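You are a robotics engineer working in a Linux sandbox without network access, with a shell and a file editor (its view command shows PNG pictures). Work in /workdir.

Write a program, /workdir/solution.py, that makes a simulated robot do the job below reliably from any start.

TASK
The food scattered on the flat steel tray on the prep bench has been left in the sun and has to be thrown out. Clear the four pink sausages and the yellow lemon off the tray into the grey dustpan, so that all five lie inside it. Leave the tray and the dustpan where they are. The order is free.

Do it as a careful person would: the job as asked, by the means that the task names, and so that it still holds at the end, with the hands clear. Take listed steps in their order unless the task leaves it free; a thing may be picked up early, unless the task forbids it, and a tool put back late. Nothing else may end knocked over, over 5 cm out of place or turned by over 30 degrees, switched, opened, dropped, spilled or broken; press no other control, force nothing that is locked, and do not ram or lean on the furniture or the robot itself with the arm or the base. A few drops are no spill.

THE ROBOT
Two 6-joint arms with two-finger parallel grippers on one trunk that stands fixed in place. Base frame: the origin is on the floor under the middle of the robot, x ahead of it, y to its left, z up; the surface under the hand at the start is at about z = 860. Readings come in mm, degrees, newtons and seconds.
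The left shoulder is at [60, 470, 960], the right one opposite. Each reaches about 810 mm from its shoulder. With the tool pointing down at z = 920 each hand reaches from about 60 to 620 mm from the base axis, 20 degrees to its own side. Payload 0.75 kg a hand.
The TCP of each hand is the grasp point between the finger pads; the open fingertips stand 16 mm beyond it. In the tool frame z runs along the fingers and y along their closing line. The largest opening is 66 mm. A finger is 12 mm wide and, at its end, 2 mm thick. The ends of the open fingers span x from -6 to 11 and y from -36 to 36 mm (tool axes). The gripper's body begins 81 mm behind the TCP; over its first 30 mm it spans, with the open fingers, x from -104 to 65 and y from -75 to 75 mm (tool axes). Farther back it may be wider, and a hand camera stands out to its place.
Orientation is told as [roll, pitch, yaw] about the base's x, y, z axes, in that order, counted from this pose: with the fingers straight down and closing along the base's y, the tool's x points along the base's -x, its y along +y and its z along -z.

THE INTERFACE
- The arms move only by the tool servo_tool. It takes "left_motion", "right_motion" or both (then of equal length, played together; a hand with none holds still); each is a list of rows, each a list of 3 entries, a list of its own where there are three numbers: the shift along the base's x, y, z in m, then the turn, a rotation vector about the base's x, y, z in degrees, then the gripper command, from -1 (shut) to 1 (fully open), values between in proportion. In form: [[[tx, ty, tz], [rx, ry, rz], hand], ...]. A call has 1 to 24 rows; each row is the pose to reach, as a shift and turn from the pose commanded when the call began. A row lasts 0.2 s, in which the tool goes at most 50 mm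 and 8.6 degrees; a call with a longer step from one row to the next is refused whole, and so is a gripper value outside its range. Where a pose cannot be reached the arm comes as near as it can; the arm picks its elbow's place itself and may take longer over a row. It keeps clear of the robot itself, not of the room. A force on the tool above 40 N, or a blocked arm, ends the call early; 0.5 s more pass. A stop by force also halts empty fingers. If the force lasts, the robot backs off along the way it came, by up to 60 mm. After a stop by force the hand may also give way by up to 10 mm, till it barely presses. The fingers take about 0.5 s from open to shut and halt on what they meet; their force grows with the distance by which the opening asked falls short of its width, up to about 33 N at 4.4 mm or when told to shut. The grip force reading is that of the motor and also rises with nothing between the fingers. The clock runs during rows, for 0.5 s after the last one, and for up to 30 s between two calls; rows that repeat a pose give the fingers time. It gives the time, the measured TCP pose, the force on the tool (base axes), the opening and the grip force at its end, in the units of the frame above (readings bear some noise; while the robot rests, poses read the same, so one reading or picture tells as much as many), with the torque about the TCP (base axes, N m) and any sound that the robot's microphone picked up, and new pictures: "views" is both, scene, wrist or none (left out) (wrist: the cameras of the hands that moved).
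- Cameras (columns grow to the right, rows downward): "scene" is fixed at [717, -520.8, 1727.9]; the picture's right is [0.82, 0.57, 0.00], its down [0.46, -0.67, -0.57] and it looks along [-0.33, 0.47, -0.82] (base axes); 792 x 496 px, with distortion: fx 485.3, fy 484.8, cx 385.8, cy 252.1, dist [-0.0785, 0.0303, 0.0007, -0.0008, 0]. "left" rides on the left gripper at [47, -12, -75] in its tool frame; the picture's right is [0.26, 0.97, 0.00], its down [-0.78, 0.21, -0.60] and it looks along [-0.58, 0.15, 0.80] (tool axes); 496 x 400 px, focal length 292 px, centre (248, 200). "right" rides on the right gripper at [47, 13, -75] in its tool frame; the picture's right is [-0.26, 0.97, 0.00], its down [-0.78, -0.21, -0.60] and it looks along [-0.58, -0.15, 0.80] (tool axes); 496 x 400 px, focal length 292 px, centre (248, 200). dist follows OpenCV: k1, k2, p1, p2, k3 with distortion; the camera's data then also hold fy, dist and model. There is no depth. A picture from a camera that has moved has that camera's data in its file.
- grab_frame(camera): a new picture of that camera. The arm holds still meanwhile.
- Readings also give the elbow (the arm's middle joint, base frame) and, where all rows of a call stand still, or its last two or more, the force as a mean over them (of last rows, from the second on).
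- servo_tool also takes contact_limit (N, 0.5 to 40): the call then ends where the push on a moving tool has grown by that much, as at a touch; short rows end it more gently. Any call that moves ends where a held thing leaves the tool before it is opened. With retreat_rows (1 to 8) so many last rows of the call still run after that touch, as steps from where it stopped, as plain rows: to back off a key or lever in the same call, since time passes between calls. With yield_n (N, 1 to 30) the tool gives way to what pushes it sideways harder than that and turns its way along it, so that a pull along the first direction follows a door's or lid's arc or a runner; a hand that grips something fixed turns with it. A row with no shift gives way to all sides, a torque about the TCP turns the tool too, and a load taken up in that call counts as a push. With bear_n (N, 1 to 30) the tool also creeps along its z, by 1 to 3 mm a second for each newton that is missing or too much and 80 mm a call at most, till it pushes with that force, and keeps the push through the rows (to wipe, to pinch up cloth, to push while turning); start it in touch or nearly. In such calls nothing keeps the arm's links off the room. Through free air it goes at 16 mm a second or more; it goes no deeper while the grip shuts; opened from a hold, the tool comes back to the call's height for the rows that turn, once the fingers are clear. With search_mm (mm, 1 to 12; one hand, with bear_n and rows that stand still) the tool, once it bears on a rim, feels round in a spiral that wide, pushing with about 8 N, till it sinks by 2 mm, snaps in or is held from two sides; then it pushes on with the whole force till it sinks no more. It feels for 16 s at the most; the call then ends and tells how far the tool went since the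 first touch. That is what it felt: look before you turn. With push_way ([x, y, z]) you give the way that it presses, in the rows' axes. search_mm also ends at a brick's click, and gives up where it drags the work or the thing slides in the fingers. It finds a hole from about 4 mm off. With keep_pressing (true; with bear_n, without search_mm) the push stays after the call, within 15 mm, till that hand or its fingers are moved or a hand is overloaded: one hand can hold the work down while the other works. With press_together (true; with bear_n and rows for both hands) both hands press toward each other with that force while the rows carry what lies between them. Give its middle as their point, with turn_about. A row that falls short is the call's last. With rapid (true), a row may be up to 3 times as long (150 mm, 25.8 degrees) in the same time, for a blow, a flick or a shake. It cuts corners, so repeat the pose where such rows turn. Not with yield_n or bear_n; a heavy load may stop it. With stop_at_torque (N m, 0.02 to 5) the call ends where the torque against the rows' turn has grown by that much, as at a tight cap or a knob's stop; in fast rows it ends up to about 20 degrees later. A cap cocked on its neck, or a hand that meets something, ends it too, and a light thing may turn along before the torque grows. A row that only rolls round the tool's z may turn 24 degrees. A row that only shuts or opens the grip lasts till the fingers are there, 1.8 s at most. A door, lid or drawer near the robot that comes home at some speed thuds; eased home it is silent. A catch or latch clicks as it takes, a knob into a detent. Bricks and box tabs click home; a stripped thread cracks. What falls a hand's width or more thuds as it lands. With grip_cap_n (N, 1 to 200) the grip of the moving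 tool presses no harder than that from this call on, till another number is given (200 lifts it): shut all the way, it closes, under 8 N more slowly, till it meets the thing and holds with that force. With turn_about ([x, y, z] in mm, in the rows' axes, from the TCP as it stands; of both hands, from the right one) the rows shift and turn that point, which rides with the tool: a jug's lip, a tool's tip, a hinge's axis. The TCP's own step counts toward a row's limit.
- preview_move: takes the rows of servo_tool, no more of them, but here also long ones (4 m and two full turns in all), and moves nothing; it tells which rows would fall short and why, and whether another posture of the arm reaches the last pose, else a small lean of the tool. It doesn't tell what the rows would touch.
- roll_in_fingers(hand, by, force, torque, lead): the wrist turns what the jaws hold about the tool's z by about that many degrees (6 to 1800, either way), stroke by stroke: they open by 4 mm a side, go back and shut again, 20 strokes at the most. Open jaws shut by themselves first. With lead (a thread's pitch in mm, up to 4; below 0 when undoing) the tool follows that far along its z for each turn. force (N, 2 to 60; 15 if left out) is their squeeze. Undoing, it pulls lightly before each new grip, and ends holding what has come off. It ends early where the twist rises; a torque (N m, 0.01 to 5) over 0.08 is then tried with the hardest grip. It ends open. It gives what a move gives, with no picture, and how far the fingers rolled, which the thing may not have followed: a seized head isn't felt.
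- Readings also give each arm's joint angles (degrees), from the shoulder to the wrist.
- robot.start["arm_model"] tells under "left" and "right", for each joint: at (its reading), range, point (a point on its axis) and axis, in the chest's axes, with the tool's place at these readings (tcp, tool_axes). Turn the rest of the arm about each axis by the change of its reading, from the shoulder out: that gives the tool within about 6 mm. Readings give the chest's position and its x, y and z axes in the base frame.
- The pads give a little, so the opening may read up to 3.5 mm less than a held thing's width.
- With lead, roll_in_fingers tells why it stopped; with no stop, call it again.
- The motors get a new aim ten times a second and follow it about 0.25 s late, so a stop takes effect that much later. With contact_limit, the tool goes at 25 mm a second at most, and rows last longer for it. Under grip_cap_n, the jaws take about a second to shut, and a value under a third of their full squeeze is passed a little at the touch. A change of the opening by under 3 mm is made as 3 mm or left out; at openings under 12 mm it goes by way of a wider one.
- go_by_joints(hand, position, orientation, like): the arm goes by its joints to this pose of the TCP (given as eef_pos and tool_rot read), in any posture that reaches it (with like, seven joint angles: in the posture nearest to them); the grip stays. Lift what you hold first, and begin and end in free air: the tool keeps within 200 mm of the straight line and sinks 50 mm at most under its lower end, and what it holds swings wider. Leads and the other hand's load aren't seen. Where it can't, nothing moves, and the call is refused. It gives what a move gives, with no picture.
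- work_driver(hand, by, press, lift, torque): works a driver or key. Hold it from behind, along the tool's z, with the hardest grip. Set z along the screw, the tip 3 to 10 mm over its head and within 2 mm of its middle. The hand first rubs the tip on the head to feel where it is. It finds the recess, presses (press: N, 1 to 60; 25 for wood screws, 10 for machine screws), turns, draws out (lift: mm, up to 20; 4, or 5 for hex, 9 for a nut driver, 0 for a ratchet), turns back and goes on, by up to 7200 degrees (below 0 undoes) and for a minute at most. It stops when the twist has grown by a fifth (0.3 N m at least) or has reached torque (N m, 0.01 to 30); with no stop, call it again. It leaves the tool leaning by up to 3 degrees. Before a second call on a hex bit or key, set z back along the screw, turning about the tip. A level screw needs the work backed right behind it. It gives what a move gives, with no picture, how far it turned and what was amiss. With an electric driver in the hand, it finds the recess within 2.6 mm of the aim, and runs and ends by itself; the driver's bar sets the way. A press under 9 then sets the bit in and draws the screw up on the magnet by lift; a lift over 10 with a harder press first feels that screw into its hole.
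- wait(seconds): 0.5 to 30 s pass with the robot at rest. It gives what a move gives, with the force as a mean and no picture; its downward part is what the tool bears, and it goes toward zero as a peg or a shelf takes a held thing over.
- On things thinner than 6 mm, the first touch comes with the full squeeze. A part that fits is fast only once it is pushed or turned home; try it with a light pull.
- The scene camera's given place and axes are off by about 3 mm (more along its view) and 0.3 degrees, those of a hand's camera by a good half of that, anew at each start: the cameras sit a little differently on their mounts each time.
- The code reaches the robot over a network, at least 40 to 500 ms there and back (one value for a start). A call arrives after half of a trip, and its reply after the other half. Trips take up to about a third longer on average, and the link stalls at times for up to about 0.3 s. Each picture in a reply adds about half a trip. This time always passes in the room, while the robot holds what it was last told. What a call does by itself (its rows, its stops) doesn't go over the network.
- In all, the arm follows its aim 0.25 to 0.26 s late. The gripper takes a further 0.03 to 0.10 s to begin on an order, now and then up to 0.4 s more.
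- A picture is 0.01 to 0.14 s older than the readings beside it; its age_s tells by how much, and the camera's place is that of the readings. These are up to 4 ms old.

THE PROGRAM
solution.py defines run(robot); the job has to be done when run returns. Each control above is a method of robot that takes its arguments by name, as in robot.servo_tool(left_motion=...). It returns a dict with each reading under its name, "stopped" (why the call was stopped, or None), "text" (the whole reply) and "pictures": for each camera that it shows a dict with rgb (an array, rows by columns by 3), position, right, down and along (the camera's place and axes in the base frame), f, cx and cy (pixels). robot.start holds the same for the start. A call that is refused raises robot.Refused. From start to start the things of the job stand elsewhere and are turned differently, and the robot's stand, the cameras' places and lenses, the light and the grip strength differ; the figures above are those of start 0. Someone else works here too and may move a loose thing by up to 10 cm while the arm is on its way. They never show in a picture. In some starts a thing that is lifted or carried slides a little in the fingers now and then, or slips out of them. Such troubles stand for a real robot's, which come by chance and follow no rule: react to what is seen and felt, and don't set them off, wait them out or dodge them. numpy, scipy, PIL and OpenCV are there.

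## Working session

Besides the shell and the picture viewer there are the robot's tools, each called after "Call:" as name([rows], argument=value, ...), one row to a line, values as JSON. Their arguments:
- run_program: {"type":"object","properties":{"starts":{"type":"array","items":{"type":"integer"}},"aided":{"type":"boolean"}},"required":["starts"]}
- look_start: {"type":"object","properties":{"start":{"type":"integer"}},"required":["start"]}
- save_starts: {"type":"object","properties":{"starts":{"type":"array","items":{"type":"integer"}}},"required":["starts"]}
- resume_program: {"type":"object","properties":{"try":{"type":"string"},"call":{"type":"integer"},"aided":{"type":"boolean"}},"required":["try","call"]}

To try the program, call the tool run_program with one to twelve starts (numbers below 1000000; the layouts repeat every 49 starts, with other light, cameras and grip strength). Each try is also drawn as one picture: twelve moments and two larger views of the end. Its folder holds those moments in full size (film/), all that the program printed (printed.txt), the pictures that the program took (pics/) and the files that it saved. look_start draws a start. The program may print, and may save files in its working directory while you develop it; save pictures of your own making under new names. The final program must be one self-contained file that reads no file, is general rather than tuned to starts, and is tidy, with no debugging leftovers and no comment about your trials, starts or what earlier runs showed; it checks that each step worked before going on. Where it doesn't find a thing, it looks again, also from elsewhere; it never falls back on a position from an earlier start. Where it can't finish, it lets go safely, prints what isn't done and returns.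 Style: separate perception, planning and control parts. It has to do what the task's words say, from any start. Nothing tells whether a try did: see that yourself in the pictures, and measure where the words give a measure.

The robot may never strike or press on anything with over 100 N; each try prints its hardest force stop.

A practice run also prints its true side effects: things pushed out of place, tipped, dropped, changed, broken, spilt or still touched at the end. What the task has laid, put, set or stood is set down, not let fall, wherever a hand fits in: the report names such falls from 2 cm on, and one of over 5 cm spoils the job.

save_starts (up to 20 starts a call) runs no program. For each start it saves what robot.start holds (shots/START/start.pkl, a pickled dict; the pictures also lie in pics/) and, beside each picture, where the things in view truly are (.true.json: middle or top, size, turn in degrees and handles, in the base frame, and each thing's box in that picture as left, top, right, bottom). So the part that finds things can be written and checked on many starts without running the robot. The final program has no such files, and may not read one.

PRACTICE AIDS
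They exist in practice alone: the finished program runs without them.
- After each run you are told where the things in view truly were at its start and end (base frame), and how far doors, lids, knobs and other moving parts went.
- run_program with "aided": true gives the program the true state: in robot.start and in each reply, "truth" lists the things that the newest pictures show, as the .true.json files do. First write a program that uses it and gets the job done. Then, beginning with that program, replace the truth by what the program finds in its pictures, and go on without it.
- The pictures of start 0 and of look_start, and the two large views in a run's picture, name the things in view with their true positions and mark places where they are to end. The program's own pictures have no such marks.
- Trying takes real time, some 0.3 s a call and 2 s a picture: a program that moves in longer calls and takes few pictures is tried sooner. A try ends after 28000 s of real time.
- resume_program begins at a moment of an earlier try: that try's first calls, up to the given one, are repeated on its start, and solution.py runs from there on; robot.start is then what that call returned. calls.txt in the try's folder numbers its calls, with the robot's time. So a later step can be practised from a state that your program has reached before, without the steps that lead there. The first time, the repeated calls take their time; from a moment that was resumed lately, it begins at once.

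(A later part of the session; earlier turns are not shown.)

View /workdir/dev/m0.png

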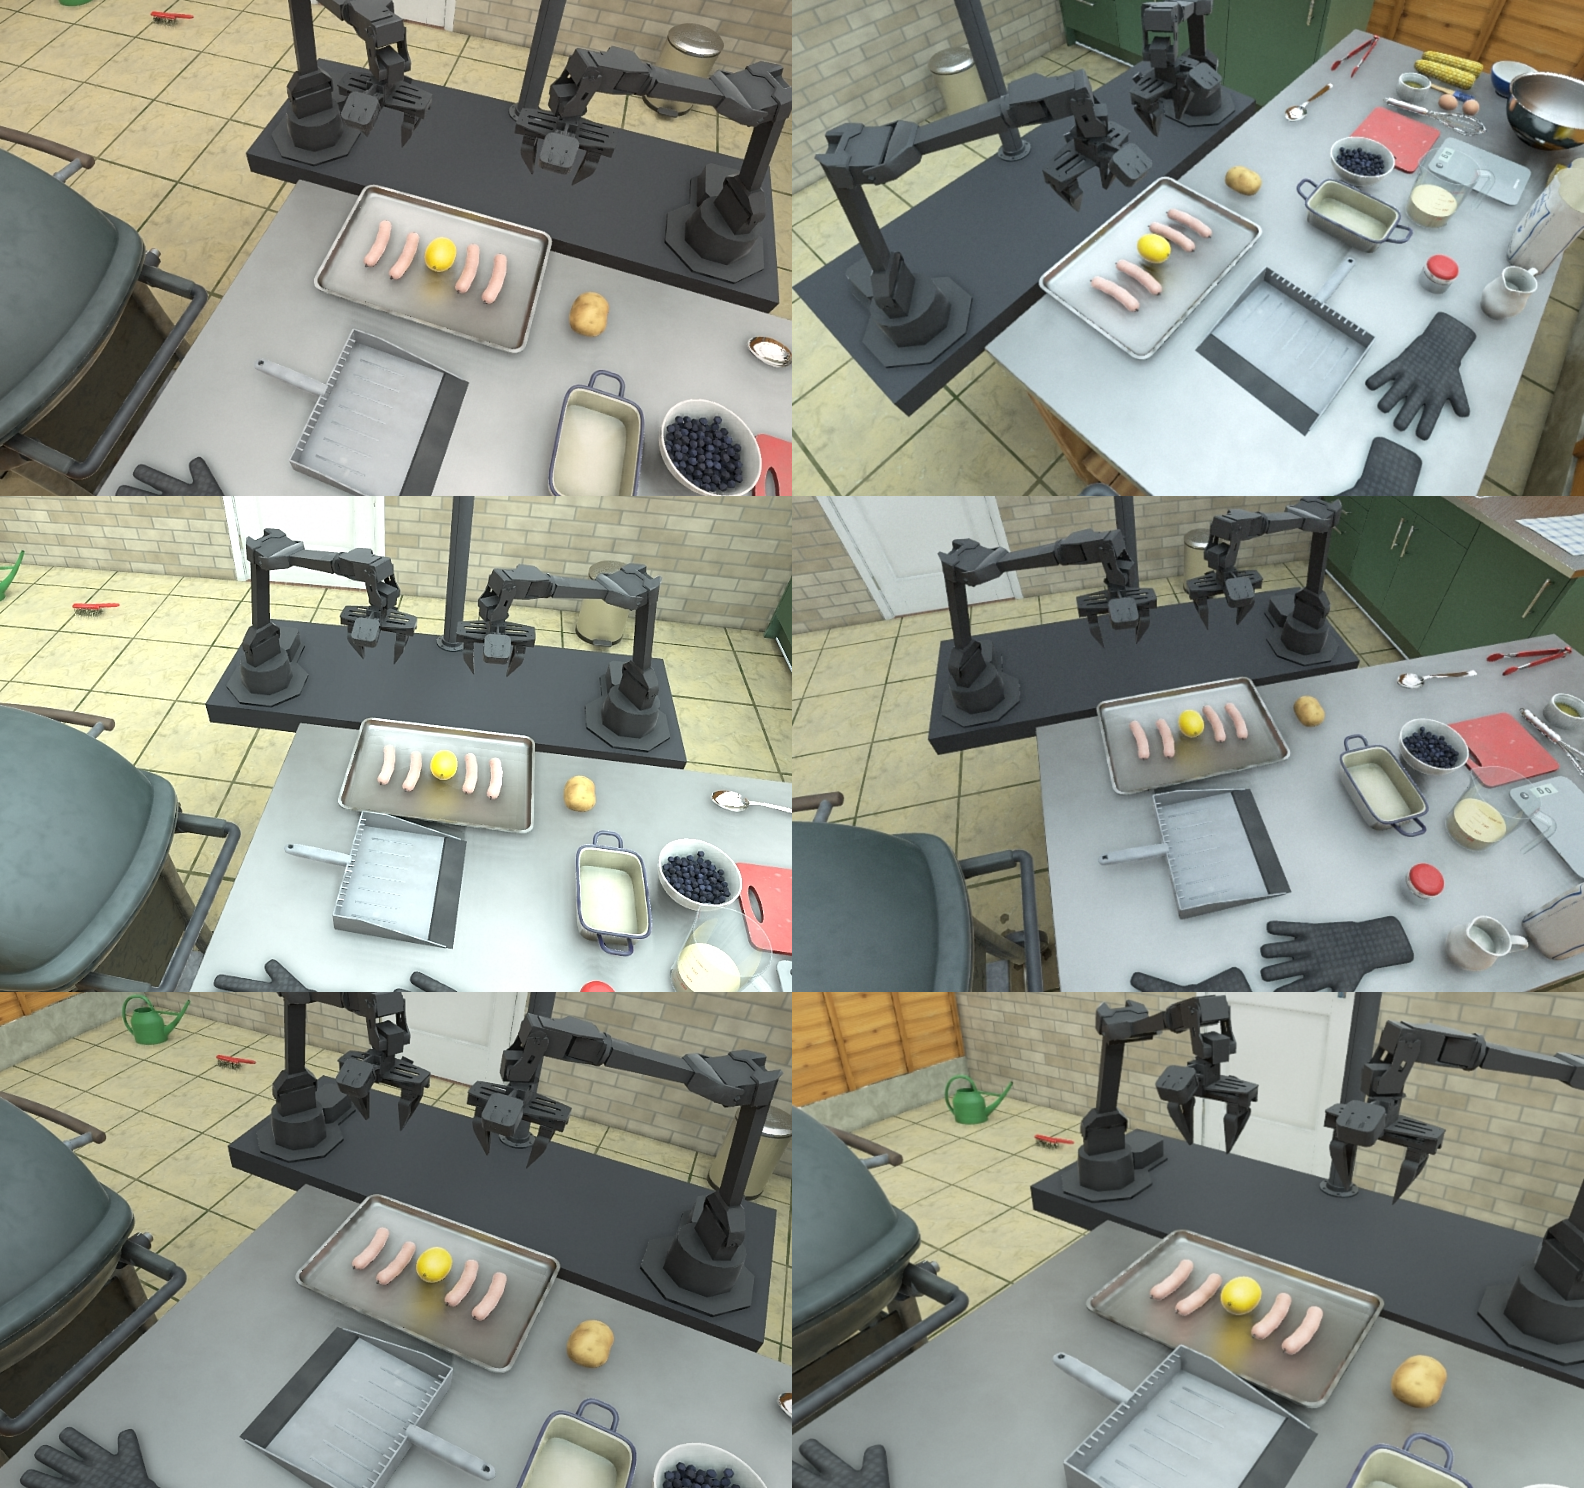

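View /workdir/dev/m1.png

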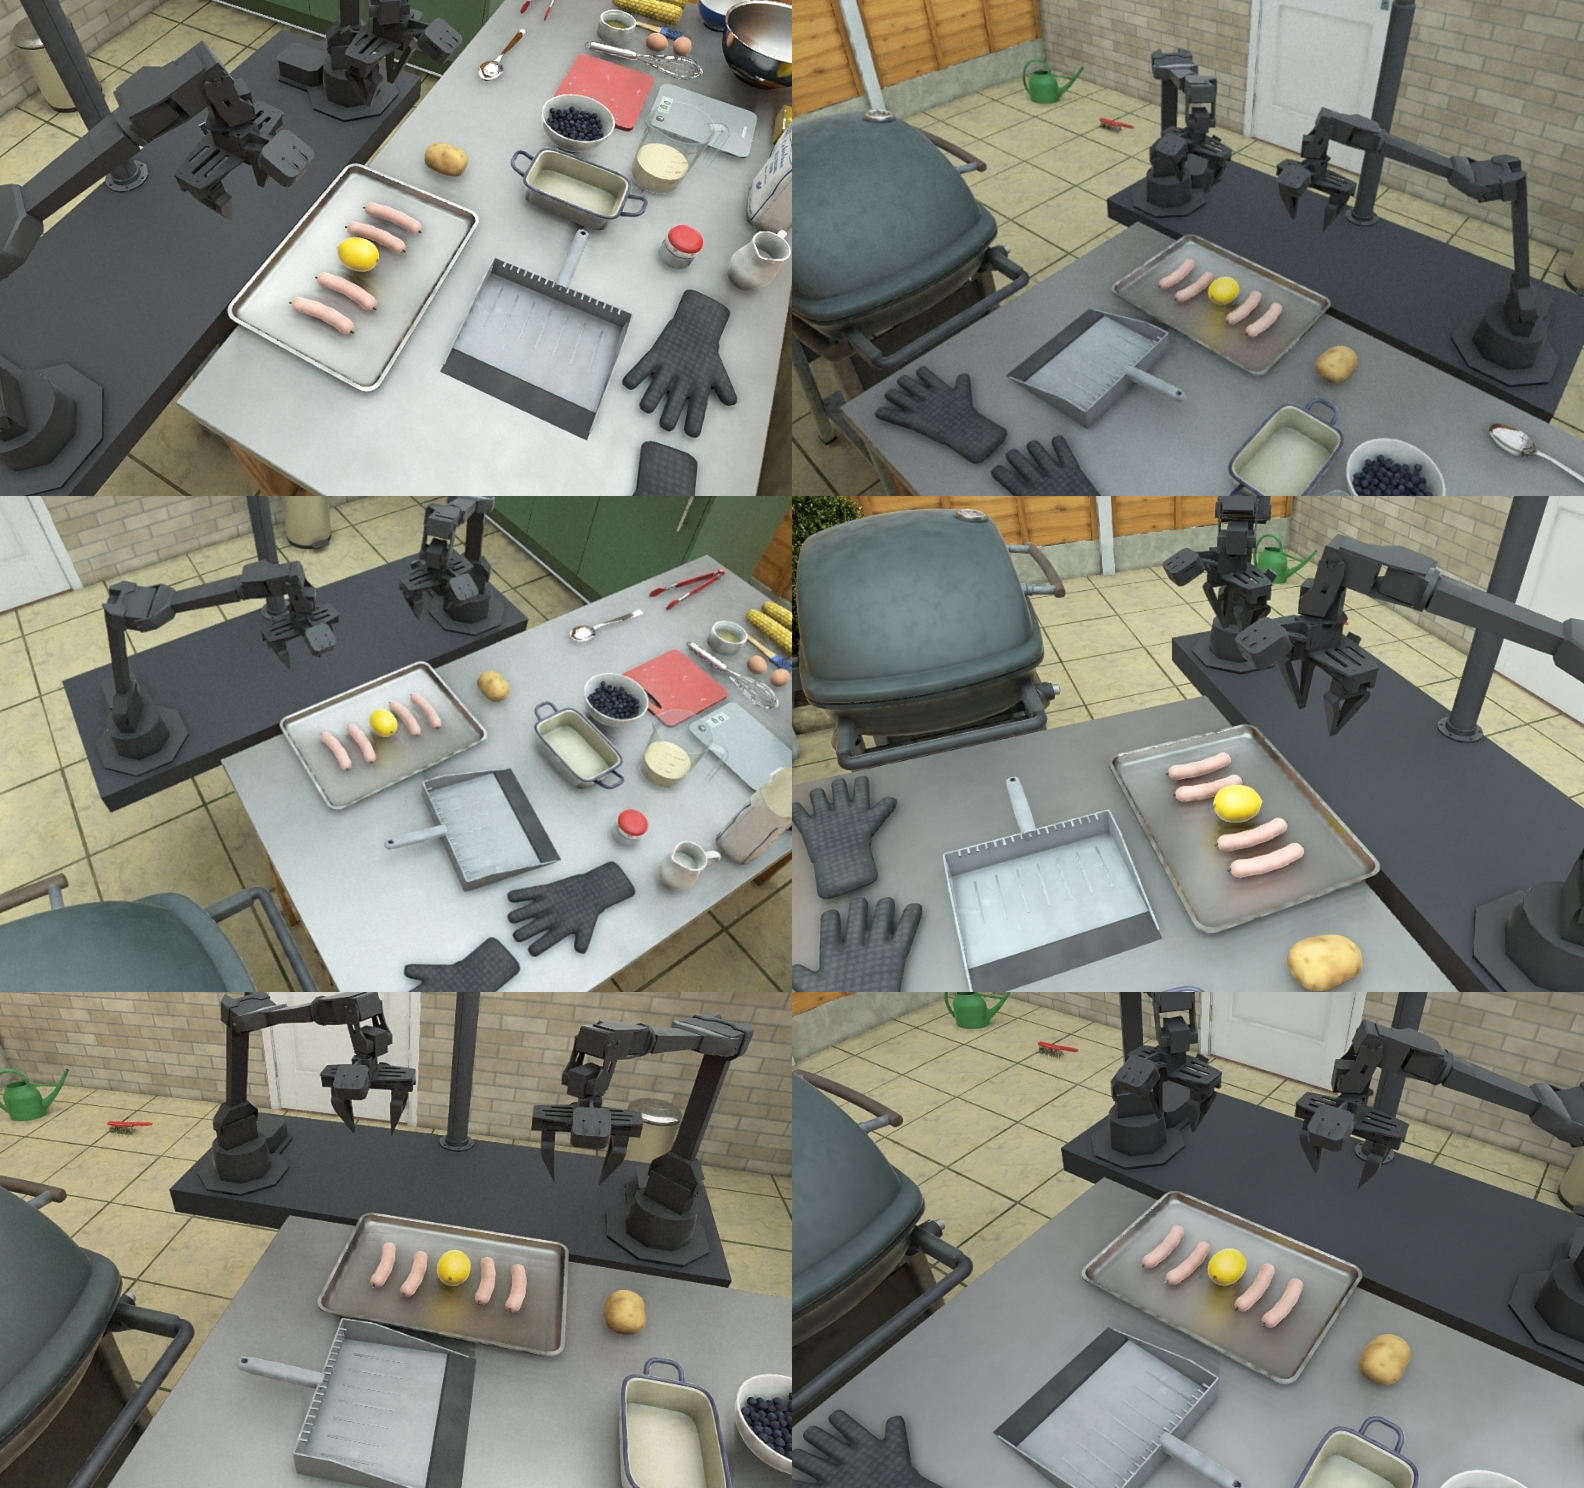

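```bash
cd /workdir; python3 -c "
import cv2,numpy as np,json
out=[]
for i in (7,10,22,24,16,20):
    im=cv2.imread(f'shots/{i}/pics/000_scene.png')
    t=json.load(open(f'shots/{i}/pics/000_scene.true.json'))
    b=[x for x in t['things'] if x['name']=='dustpan'][0]['box']
    cx,cy=(b[0]+b[2])//2,(b[1]+b[3])//2
    c=cv2.getRectSubPix(im,(260,240),(cx,min(cy,375)))
    out.append(cv2.resize(c,None,fx=2,fy=2,interpolation=cv2.INTER_CUBIC))
cv2.imwrite('dev/m0.png',np.vstack([np.hstack(out[:3]),np.hstack(out[3:])]))
out=[]
for i,c in ((7,(240,150)),(10,(520,160)),(6,(440,110)),(22,(300,130)),(24,(330,130)),(28,(480,170))):
    im=cv2.imread(f'shots/{i}/pics/000_scene.png')
    import pickle
    s=pickle.load(open(f'shots/{i}/start.pkl','rb'));p=s['pictures']['scene']
    h='right' if p['position'][1]<0 else 'left'
    d=np.array(s[h+'_eef_pos'])+[0,0,70]-p['position']
    u=p['cx']+p['f']*(d@p['right'])/(d@p['along']);v=p['cy']+p['f']*(d@p['down'])/(d@p['along'])
    c=cv2.getRectSubPix(im,(200,200),(u,v))
    c=np.clip((c/255.)**0.6*300,0,255).astype(np.uint8)
    out.append(cv2.resize(c,None,fx=2.5,fy=2.5,interpolation=cv2.INTER_CUBIC))
cv2.imwrite('dev/m1.png',np.vstack([np.hstack(out[:3]),np.hstack(out[3:])]))
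"
```

```text
(no output)
```

View /workdir/dev/m0.png

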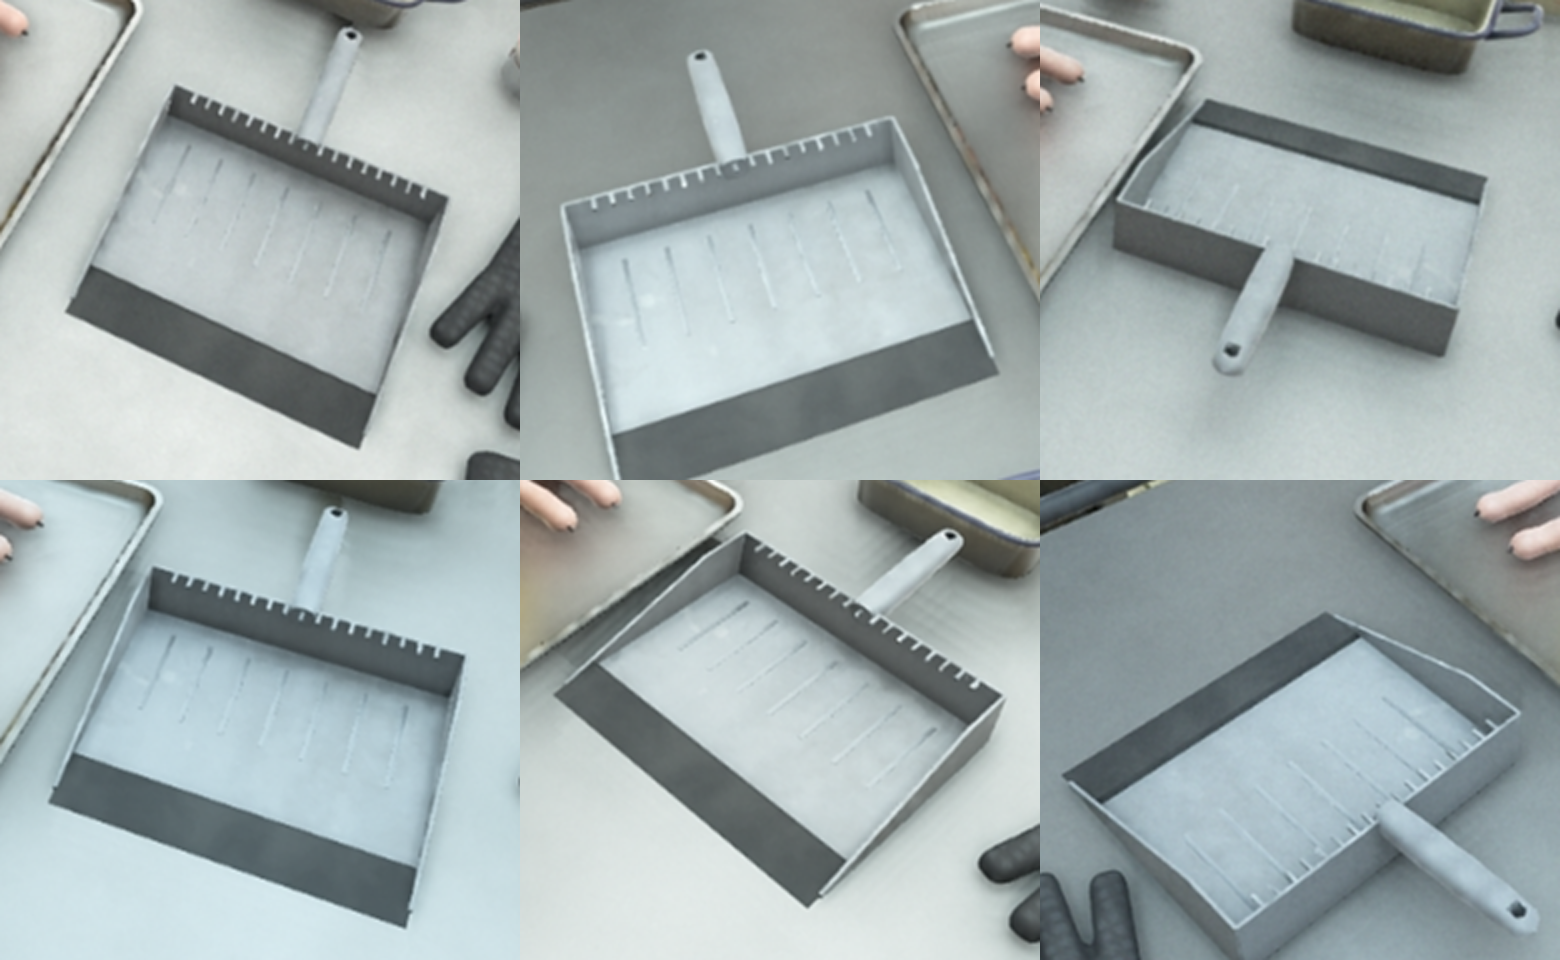

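View /workdir/dev/m1.png

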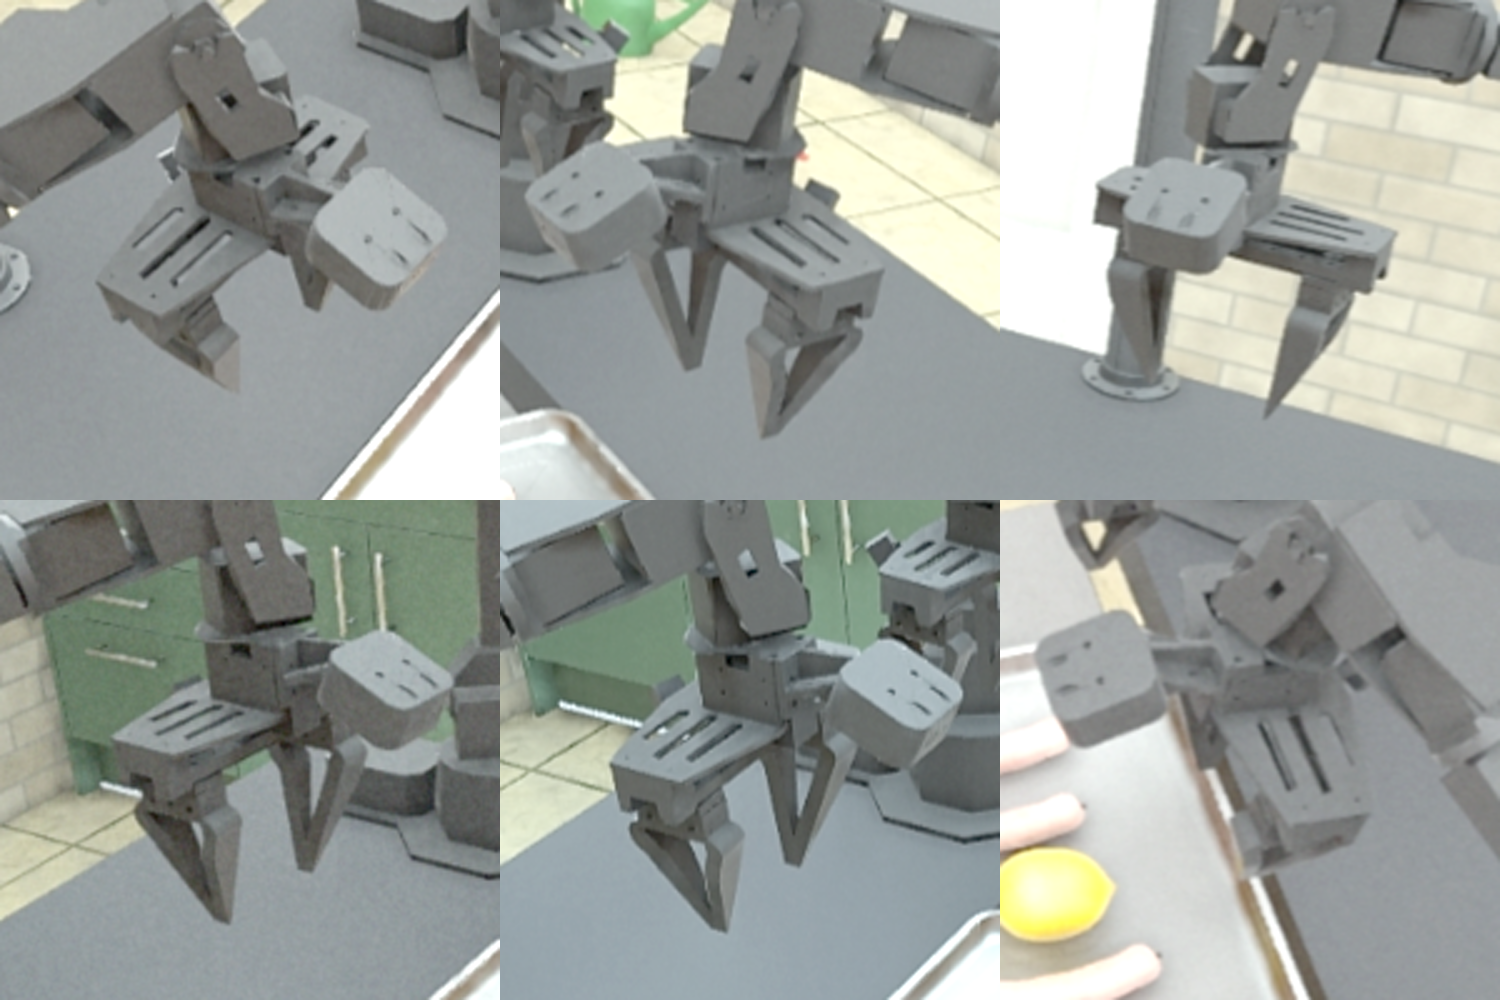

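```bash
cd /workdir; cat > dev/util.py <<'E'
import numpy as np, cv2, json, pickle
def load(i):
    s=pickle.load(open(f'/workdir/shots/{i}/start.pkl','rb'))
    t=json.load(open(f'/workdir/shots/{i}/pics/000_scene.true.json'))['things']
    return s,t
def proj(p,X):
    d=np.asarray(X,float)-p['position']
    x=d@p['right']/(d@p['along']); y=d@p['down']/(d@p['along'])
    if p.get('dist') is not None:
        k1,k2,p1,p2,k3=p['dist']; r=x*x+y*y; g=1+k1*r+k2*r*r+k3*r**3
        x,y=x*g+2*p1*x*y+p2*(r+2*x*x), y*g+p1*(r+2*y*y)+2*p2*x*y
    return np.stack([p['cx']+p['f']*x,p['cy']+p.get('fy',p['f'])*y],-1)
E
cat > dev/ortho.py <<'E'
from util import *
import sys
out=[]
for i,z in ((7,862),(10,862),(16,862),(7,912),(10,912),(20,912)):
    s,t=load(i);p=s['pictures']['scene']
    d=[x for x in t if x['name']=='dustpan'][0]
    a=np.radians(d['yaw']);c=np.array(d['centre'][:2])
    U,V=np.meshgrid(np.arange(-200,200,0.8),np.arange(-160,160,0.8))
    X=np.stack([c[0]+U*np.cos(a)-V*np.sin(a),c[1]+U*np.sin(a)+V*np.cos(a),0*U+z],-1)
    m=proj(p,X).astype(np.float32)
    im=cv2.remap(p['rgb'][...,::-1].copy(),m[...,0],m[...,1],cv2.INTER_CUBIC)
    for u in range(-200,200,50):
        x=int((u+200)/0.8);cv2.line(im,(x,0),(x,400),(0,0,255),1);cv2.putText(im,str(u),(x+2,12),0,0.4,(0,0,255))
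    for v in range(-150,160,50):
        y=int((v+160)/0.8);cv2.line(im,(0,y),(500,y),(0,0,255),1)
    out.append(im)
cv2.imwrite('/workdir/dev/m0.png',np.vstack([np.hstack(out[:3]),np.hstack(out[3:])]))
E
cd dev; python3 ortho.py
```

```text
(no output)
```

View /workdir/dev/m0.png

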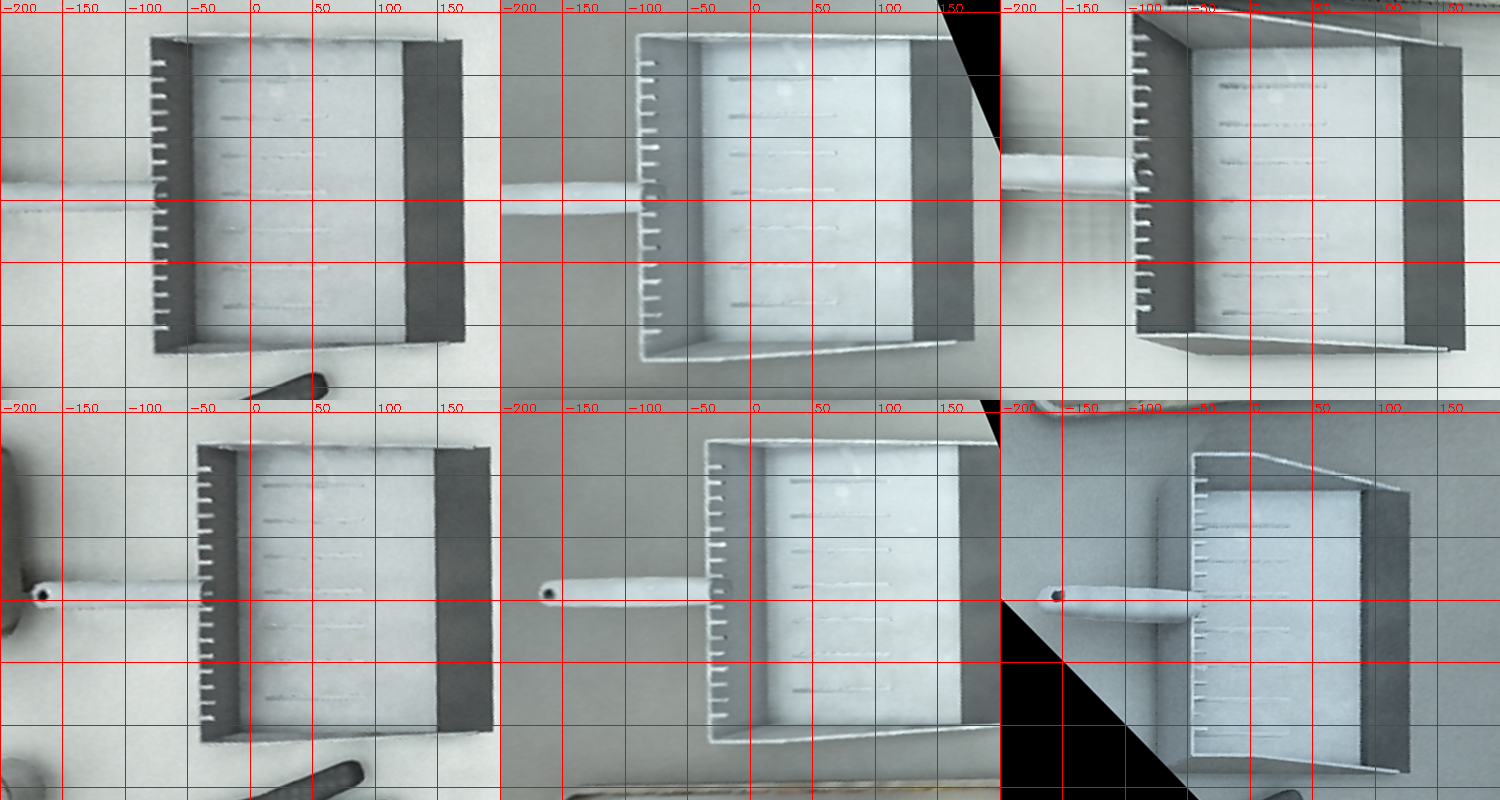

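```bash
cd /workdir; cat > dev/base.py <<'E'
import numpy as np, pickle, time
from scipy.spatial.transform import Rotation as Rot
R0=np.diag([-1.,1,-1])
def Rof(rpy): return Rot.from_euler('xyz',rpy,degrees=True).as_matrix()@R0
def tilt(heading,pitch,roll=0):
    return Rot.from_euler('ZYX',[heading,-pitch,roll],degrees=True).as_matrix()@R0
class A:
    def __init__(s,robot):
        s.r=robot; s.last=robot.start; s.log=[]; s.g={'left':1,'right':1}
    def pose(s,h): return np.array(s.last[h+'_eef_pos']),Rof(s.last[h+'_tool_rot'])
    def move(s,h,p=None,R=None,g=None,views=None,step=35,rstep=7,hold=1,**kw):
        p0,Ra=s.pose(h)
        dp=np.zeros(3) if p is None else np.array(p,float)-p0
        rv=np.zeros(3) if R is None else Rot.from_matrix(R@Ra.T).as_rotvec(degrees=True)
        if g is not None: s.g[h]=g
        n=int(max(1,np.ceil(np.linalg.norm(dp)/step),np.ceil(np.linalg.norm(rv)/rstep)))
        n=min(n,24-hold)
        rows=[[list(dp*k/n/1000),list(rv*k/n),s.g[h]] for k in list(range(1,n+1))+[n]*hold]
        a={h+'_motion':rows}; a.update(kw)
        if views: a['views']=views
        s.last=s.r.servo_tool(**a)
        p1,R1=s.pose(h)
        print(h,'asked',np.round(dp,1),'err',None if p is None else np.round(p1-p,1),None if R is None else np.round(Rot.from_matrix(R1@R.T).as_rotvec(degrees=True),1),'F',s.last[h+'_contact_force'],'w',s.last[h+'_gripper_width'],s.last[h+'_finger_force'],s.last['stopped'])
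        s.log.append(s.last)
        return s.last
    def save(s): pickle.dump(s.log,open('log.pkl','wb'))
def truth(rep,name): return [t for t in rep['truth'] if t['name']==name]
E
cat > dev/e1.py <<'E'
def run(robot):
    a=A(robot); print(robot.start['truth'])
    a.move('left',[250,330,1120],tilt(0,0))
    h='right'
    r=a.move(h,[340,-15,1020],tilt(0,0),views='both'); print(r['text']); print(r.keys())
    a.move(h,[340,-15,1020],tilt(0,0))
    a.move(h,[340,-15,1020],tilt(0,0))
    a.move(h,[340,-15,960],tilt(0,0),views='wrist')
    a.move(h,[320,-15,960],tilt(0,30),views='wrist')
    a.move(h,[320,-110,940],tilt(0,30),views='wrist')
    a.move(h,[450,-110,1000],tilt(20,30),views='wrist')
    a.move(h,[580,-60,1000],tilt(38,35),views='wrist')
    a.move(h,[580,-60,960],tilt(38,35),views='wrist')
    a.move(h,[620,-30,960],tilt(38,45),views='both')
    r=a.move(h,[620,-30,930],tilt(38,45),views='both'); print(r['text'])
    print(robot.preview_move(right_motion=[[[0.1,0,0],[0,0,0],1]])['text'])
    a.move(h,[580,-60,1000],tilt(38,35),views='wrist')
    a.save()
E
cat dev/base.py dev/e1.py > solution.py
```

```text
(no output)
```

Call:
run_program(starts=[0], aided=true)

```text
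start 0: the program ran to its end; ended at 27 s after 14 calls; force stops 0; side effects: none; picture: runs/003_start0/film.png
truly, at the start (base frame, mm): lemon middle [340.0, -15.0, 892.0], turned 0.0 degrees; dustpan middle [635.0, -61.0, 892.0], turned 93.0 degrees; sausage middle [350.0, -140.0, 876.0], turned 2.0 degrees; sausage middle [360.0, -80.0, 876.0], turned -2.0 degrees; sausage middle [345.0, 45.0, 876.0], turned 2.0 degrees; sausage middle [350.0, 100.0, 876.0], turned 0.0 degrees; steel tray middle [350.0, -20.0, 870.0], turned -90.0 degrees; potato middle [370.0, 280.0, 886.0], turned 0.0 degrees
truly, at the end (base frame, mm): lemon middle [340.0, -15.0, 892.0], turned 0.0 degrees; dustpan middle [635.0, -61.0, 892.0], turned 93.0 degrees; sausage middle [350.0, -140.0, 876.0], turned 2.0 degrees; sausage middle [360.0, -80.0, 876.0], turned -2.0 degrees; sausage middle [345.0, 45.0, 876.0], turned 2.0 degrees; sausage middle [350.0, 100.0, 876.0], turned 0.0 degrees; steel tray middle [350.0, -20.0, 870.0], turned -90.0 degrees; potato middle [370.0, 280.0, 886.0], turned 0.0 degrees; right heat glove middle [905.0, 78.0, 870.0]; left heat glove middle [930.0, -217.0, 870.0]; small enamel baking dish middle [625.0, 325.0, 890.0], turned 0.0 degrees; serving spoon middle [330.0, 700.0, 871.0], turned -90.0 degrees; berry bowl middle [570.0, 485.0, 894.0], turned -90.0 degrees; middle bench drawer middle [434.0, 420.0, 742.0], slid to 0.0 (shut 0.0, open 360.0); dial middle [840.0, 290.0, 908.0], turned to 0.0 degrees (shut 0.0, open 355.0); kitchen timer middle [840.0, 290.0, 877.0], turned -80.0 degrees
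truly, parts that move: middle bench drawer slides from 0 (shut) to 360 (open) mm: 0 at the start, 0 to 0 on the way, 0 at the end; dial turns from 0 (shut) to 355 (open) degrees: 0 at the start, 0 to 0 on the way, 0 at the end

dict_keys(['stopped', 'text', 't', 'left_eef_pos', 'left_tool_rot', 'left_contact_force', 'left_moment', 'left_gripper_width', 'left_finger_force', 'left_joint angles', 'left_elbow', 'right_eef_pos', 'right_tool_rot', 'right_contact_force', 'right_moment', 'right_gripper_width', 'right_finger_force', 'right_joint angles', 'right_elbow', "right joints allow a turn about the tool's z of", 'chest position', 'chest axes', 'truth', 'pictures'])
right asked [2.1 1.8 0. ] err [-0.5  0.   0.6] [ 0.1 -0.1  0. ] F [-17.4, -27.5, -11.5] w 66.0 0.0 None
right asked [ 0.5  0.  -0.6] err [0.6 0.4 0.1] [-0.1  0.1 -0.1] F [-5.7, -5.9, -0.8] w 66.0 0.0 None
right asked [ -0.6  -0.4 -60.1] err [  0.6  -0.8 -19.8] [-1.8  1.2 -0.1] F [15.7, 28.0, 3.2] w 66.0 0.2 None
right asked [-20.6   0.8  19.8] err [-0.2 -0.7  3.1] [-0.2 -0.1  1.6] F [7.7, 21.7, 1.0] w 66.0 0.2 None
right asked [  0.2 -94.3 -23.1] err [-0.8  2.3  7.3] [ 0.5 -0.4  0. ] F [6.0, 17.2, -2.2] w 66.0 0.0 None
right asked [130.8  -2.3  52.7] err [ 0.  -1.   8.6] [ 1.4  0.3 -0.3] F [-13.1, -13.4, -4.9] w 66.0 0.0 None
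right asked [130.   51.   -8.6] err [-1.8 -1.2 -2.9] [0.3 0.5 0. ] F [-25.3, -18.4, -7.2] w 66.0 0.0 None
right asked [  1.8   1.2 -37.1] err [1.3 0.2 4.3] [ 0.4 -0.2  0.3] F [5.9, 5.6, 7.0] w 66.0 0.0 None
right asked [38.7 29.8 -4.3] err [-0.4 -2.1 -6.8] [-0.7  0.7  0. ] F [-24.9, -18.9, -2.1] w 66.0 0.0 None
right asked [  0.4   2.1 -23.2] err [2.9 0.4 5.1] [ 0.2 -0.6 -0. ] F [7.8, 4.8, 5.9] w 66.0 0.1 None
t: 24.1
left_eef_pos: [250.3, 329.8, 1122.7]
left_tool_rot: [-0.3, 0.3, 0.1]
left_contact_force: [6.0, -4.2, 2.8]
left_moment: [0.01, -0.04, 0.02]
left_gripper_width: 66.0
left_finger_force: 0.1
left_joint angles: [36.0, -22.0, 0.0, 100.0, 0.5, 102.0, 36.2]
left_elbow: [14.2, 503.0, 1260.9]
right_eef_pos: [622.9, -29.6, 935.1]
right_tool_rot: [-0.3, -45.6, 38.2]
right_contact_force: [7.8, 4.8, 5.9]
right_moment: [-0.2, 0.37, 0.05]
right_gripper_width: 66.0
right_finger_force: 0.1
right_joint angles: [38.1, 51.9, 0.0, 42.5, -0.5, 40.0, 0.3]
right_elbow: [275.0, -301.0, 1098.0]
right joints allow a turn about the tool's z of: [170.0, -170.0]
chest position: [-0.0, -0.1, 959.9]
chest axes: [[1.0, 0.0, 0.0], [0.0, 1.0, 0.0], [0.0, 0.0, 1.0]]
right hand would fall short: row 1 (row 1: the arm is stretched; short by 70.0 mm and 0.0 degrees; no clear posture reaches the last pose from here)
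right asked [-42.9 -30.4  64.9] err [  0.1   0.8 -32.7] [-1.7  1.9 -0. ] F [-1.8, -1.1, -9.7] w 66.0 0.0 None
```

```bash
cd /workdir; ls runs/003_start0 runs/003_start0/pics; cat runs/003_start0/calls.txt | cut -c1-200; head -30 runs/003_start0/printed.txt | cut -c1-400; python3 -c "
import cv2,numpy as np,glob
f=sorted(glob.glob('runs/003_start0/pics/*right.png'))
ims=[cv2.imread(x) for x in f][:9]
print(f)
while len(ims)<9: ims.append(ims[0]*0)
cv2.imwrite('dev/m0.png',np.vstack([np.hstack(ims[j:j+3]) for j in (0,3,6)]))
"
```

```text
runs/003_start0:
calls.txt
film
film.png
log.pkl
pics
printed.txt
solution.py

runs/003_start0/pics:
000_left.json
000_left.png
000_right.json
000_right.png
000_scene.json
000_scene.png
002_right.json
002_right.png
002_scene.json
002_scene.png
005_right.json
005_right.png
006_right.json
006_right.png
008_right.json
008_right.png
009_right.json
009_right.png
010_right.json
010_right.png
012_right.json
012_right.png
013_right.json
013_right.png
013_scene.json
013_scene.png
014_right.json
014_right.png
014_scene.json
014_scene.png
016_right.json
016_right.png
1 2.4 s servo_tool
2 4.6 s servo_tool
3 6.5 s servo_tool
4 7.8 s servo_tool
5 9.4 s servo_tool
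6 11.9 s servo_tool
7 13.9 s servo_tool
8 16.4 s servo_tool
9 18.6 s servo_tool
10 20.4 s servo_tool
11 22.2 s servo_tool
12 24.1 s servo_tool
13 25.0 s preview_move
14 26.9 s servo_tool
[{'name': 'lemon', 'centre': [340.0, -15.0, 892.0], 'size': [84.0, 58.0, 57.0], 'yaw': 0.0, 'tilt': 0, 'foot_top_z': [864.0, 921.0]}, {'name': 'dustpan', 'centre': [635.0, -61.0, 892.0], 'size': [343.0, 245.0, 64.0], 'yaw': 93.0, 'tilt': 0, 'foot_top_z': [860.0, 924.0], 'handles': [[641.0, -179.0, 909.0]]}, {'name': 'sausage', 'centre': [350.0, -140.0, 876.0], 'size': [125.0, 30.0, 25.0], 'yaw': 2
left asked [-20.1 223.4  10.6] err [ 2.  -2.   3.2] [-0.4  0.1  0. ] F [9.3, -7.6, 6.4] w 66.0 0.0 None
right asked [  73.7   99.5 -113.8] err [-2.1 -1.8  0. ] [ 0.1 -0.1  0. ] F [-17.2, -25.9, -11.9] w 66.0 0.1 None
t: 4.6
left_eef_pos: [251.8, 328.4, 1123.0]
left_tool_rot: [-0.4, 0.2, 0.0]
left_contact_force: [7.3, -7.4, 4.8]
left_moment: [-0.12, -0.34, 0.05]
left_gripper_width: 66.0
left_finger_force: 0.1
left_joint angles: [36.1, -21.6, 0.0, 99.7, 0.4, 101.9, 36.2]
left_elbow: [14.9, 503.1, 1260.9]
right_eef_pos: [337.9, -16.8, 1020.0]
right_tool_rot: [0.1, -0.1, 0.0]
right_contact_force: [-17.2, -25.9, -11.9]
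right_moment: [0.31, -0.25, -0.07]
right_gripper_width: 66.0
right_finger_force: 0.1
right_joint angles: [58.5, 40.3, 0.0, 36.3, 0.0, 103.3, 58.5]
right_elbow: [185.1, -265.9, 1150.3]
right joints allow a turn about the tool's z of: [110.0, -230.0]
chest position: [-0.0, -0.1, 959.9]
chest axes: [[1.0, 0.0, 0.0], [0.0, 1.0, 0.0], [0.0, 0.0, 1.0]]
dict_keys(['stopped', 'text', 't', 'left_eef_pos', 'left_tool_rot', 'left_contact_force', 'left_moment', 'left_gripper_width', 'left_finger_force', 'left_joint angles', 'left_elbow', 'right_eef_pos', 'right_tool_rot', 'right_contact_force', 'right_moment', 'right_gripper_width', 'right_finger_force', 'right_joint angles', 'right_elbow', "right joints allow a turn about the tool's z of", 'chest pos
right asked [2.1 1.8 0. ] err [-0.5  0.   0.6] [ 0.1 -0.1  0. ] F [-17.4, -27.5, -11.5] w 66.0 0.0 None
right asked [ 0.5  0.  -0.6] err [0.6 0.4 0.1] [-0.1  0.1 -0.1] F [-5.7, -5.9, -0.8] w 66.0 0.0 None
right asked [ -0.6  -0.4 -60.1] err [  0.6  -0.8 -19.8] [-1.8  1.2 -0.1] F [15.7, 28.0, 3.2] w 66.0 0.2 None
right asked [-20.6   0.8  19.8] err [-0.2 -0.7  3.1] [-0.2 -0.1  1.6] F [7.7, 21.7, 1.0] w 66.0 0.2 None
right asked [  0.2 -94.3 -23.1] err [-0.8  2.3  7.3] [ 0.5 -0.4  0. ] F [6.0, 17.2, -2.2] w 66.0 0.0 None
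right asked [130.8  -2.3  52.7] err [ 0.  -1.   8.6] [ 1.4  0.3 -0.3] F [-13.1, -13.4, -4.9] w 66.0 0.0 None
['runs/003_start0/pics/000_right.png', 'runs/003_start0/pics/002_right.png', 'runs/003_start0/pics/005_right.png', 'runs/003_start0/pics/006_right.png', 'runs/003_start0/pics/008_right.png', 'runs/003_start0/pics/009_right.png', 'runs/003_start0/pics/010_right.png', 'runs/003_start0/pics/012_right.png', 'runs/003_start0/pics/013_right.png', 'runs/003_start0/pics/014_right.png', 'runs/003_start0/pics/016_right.png']
```

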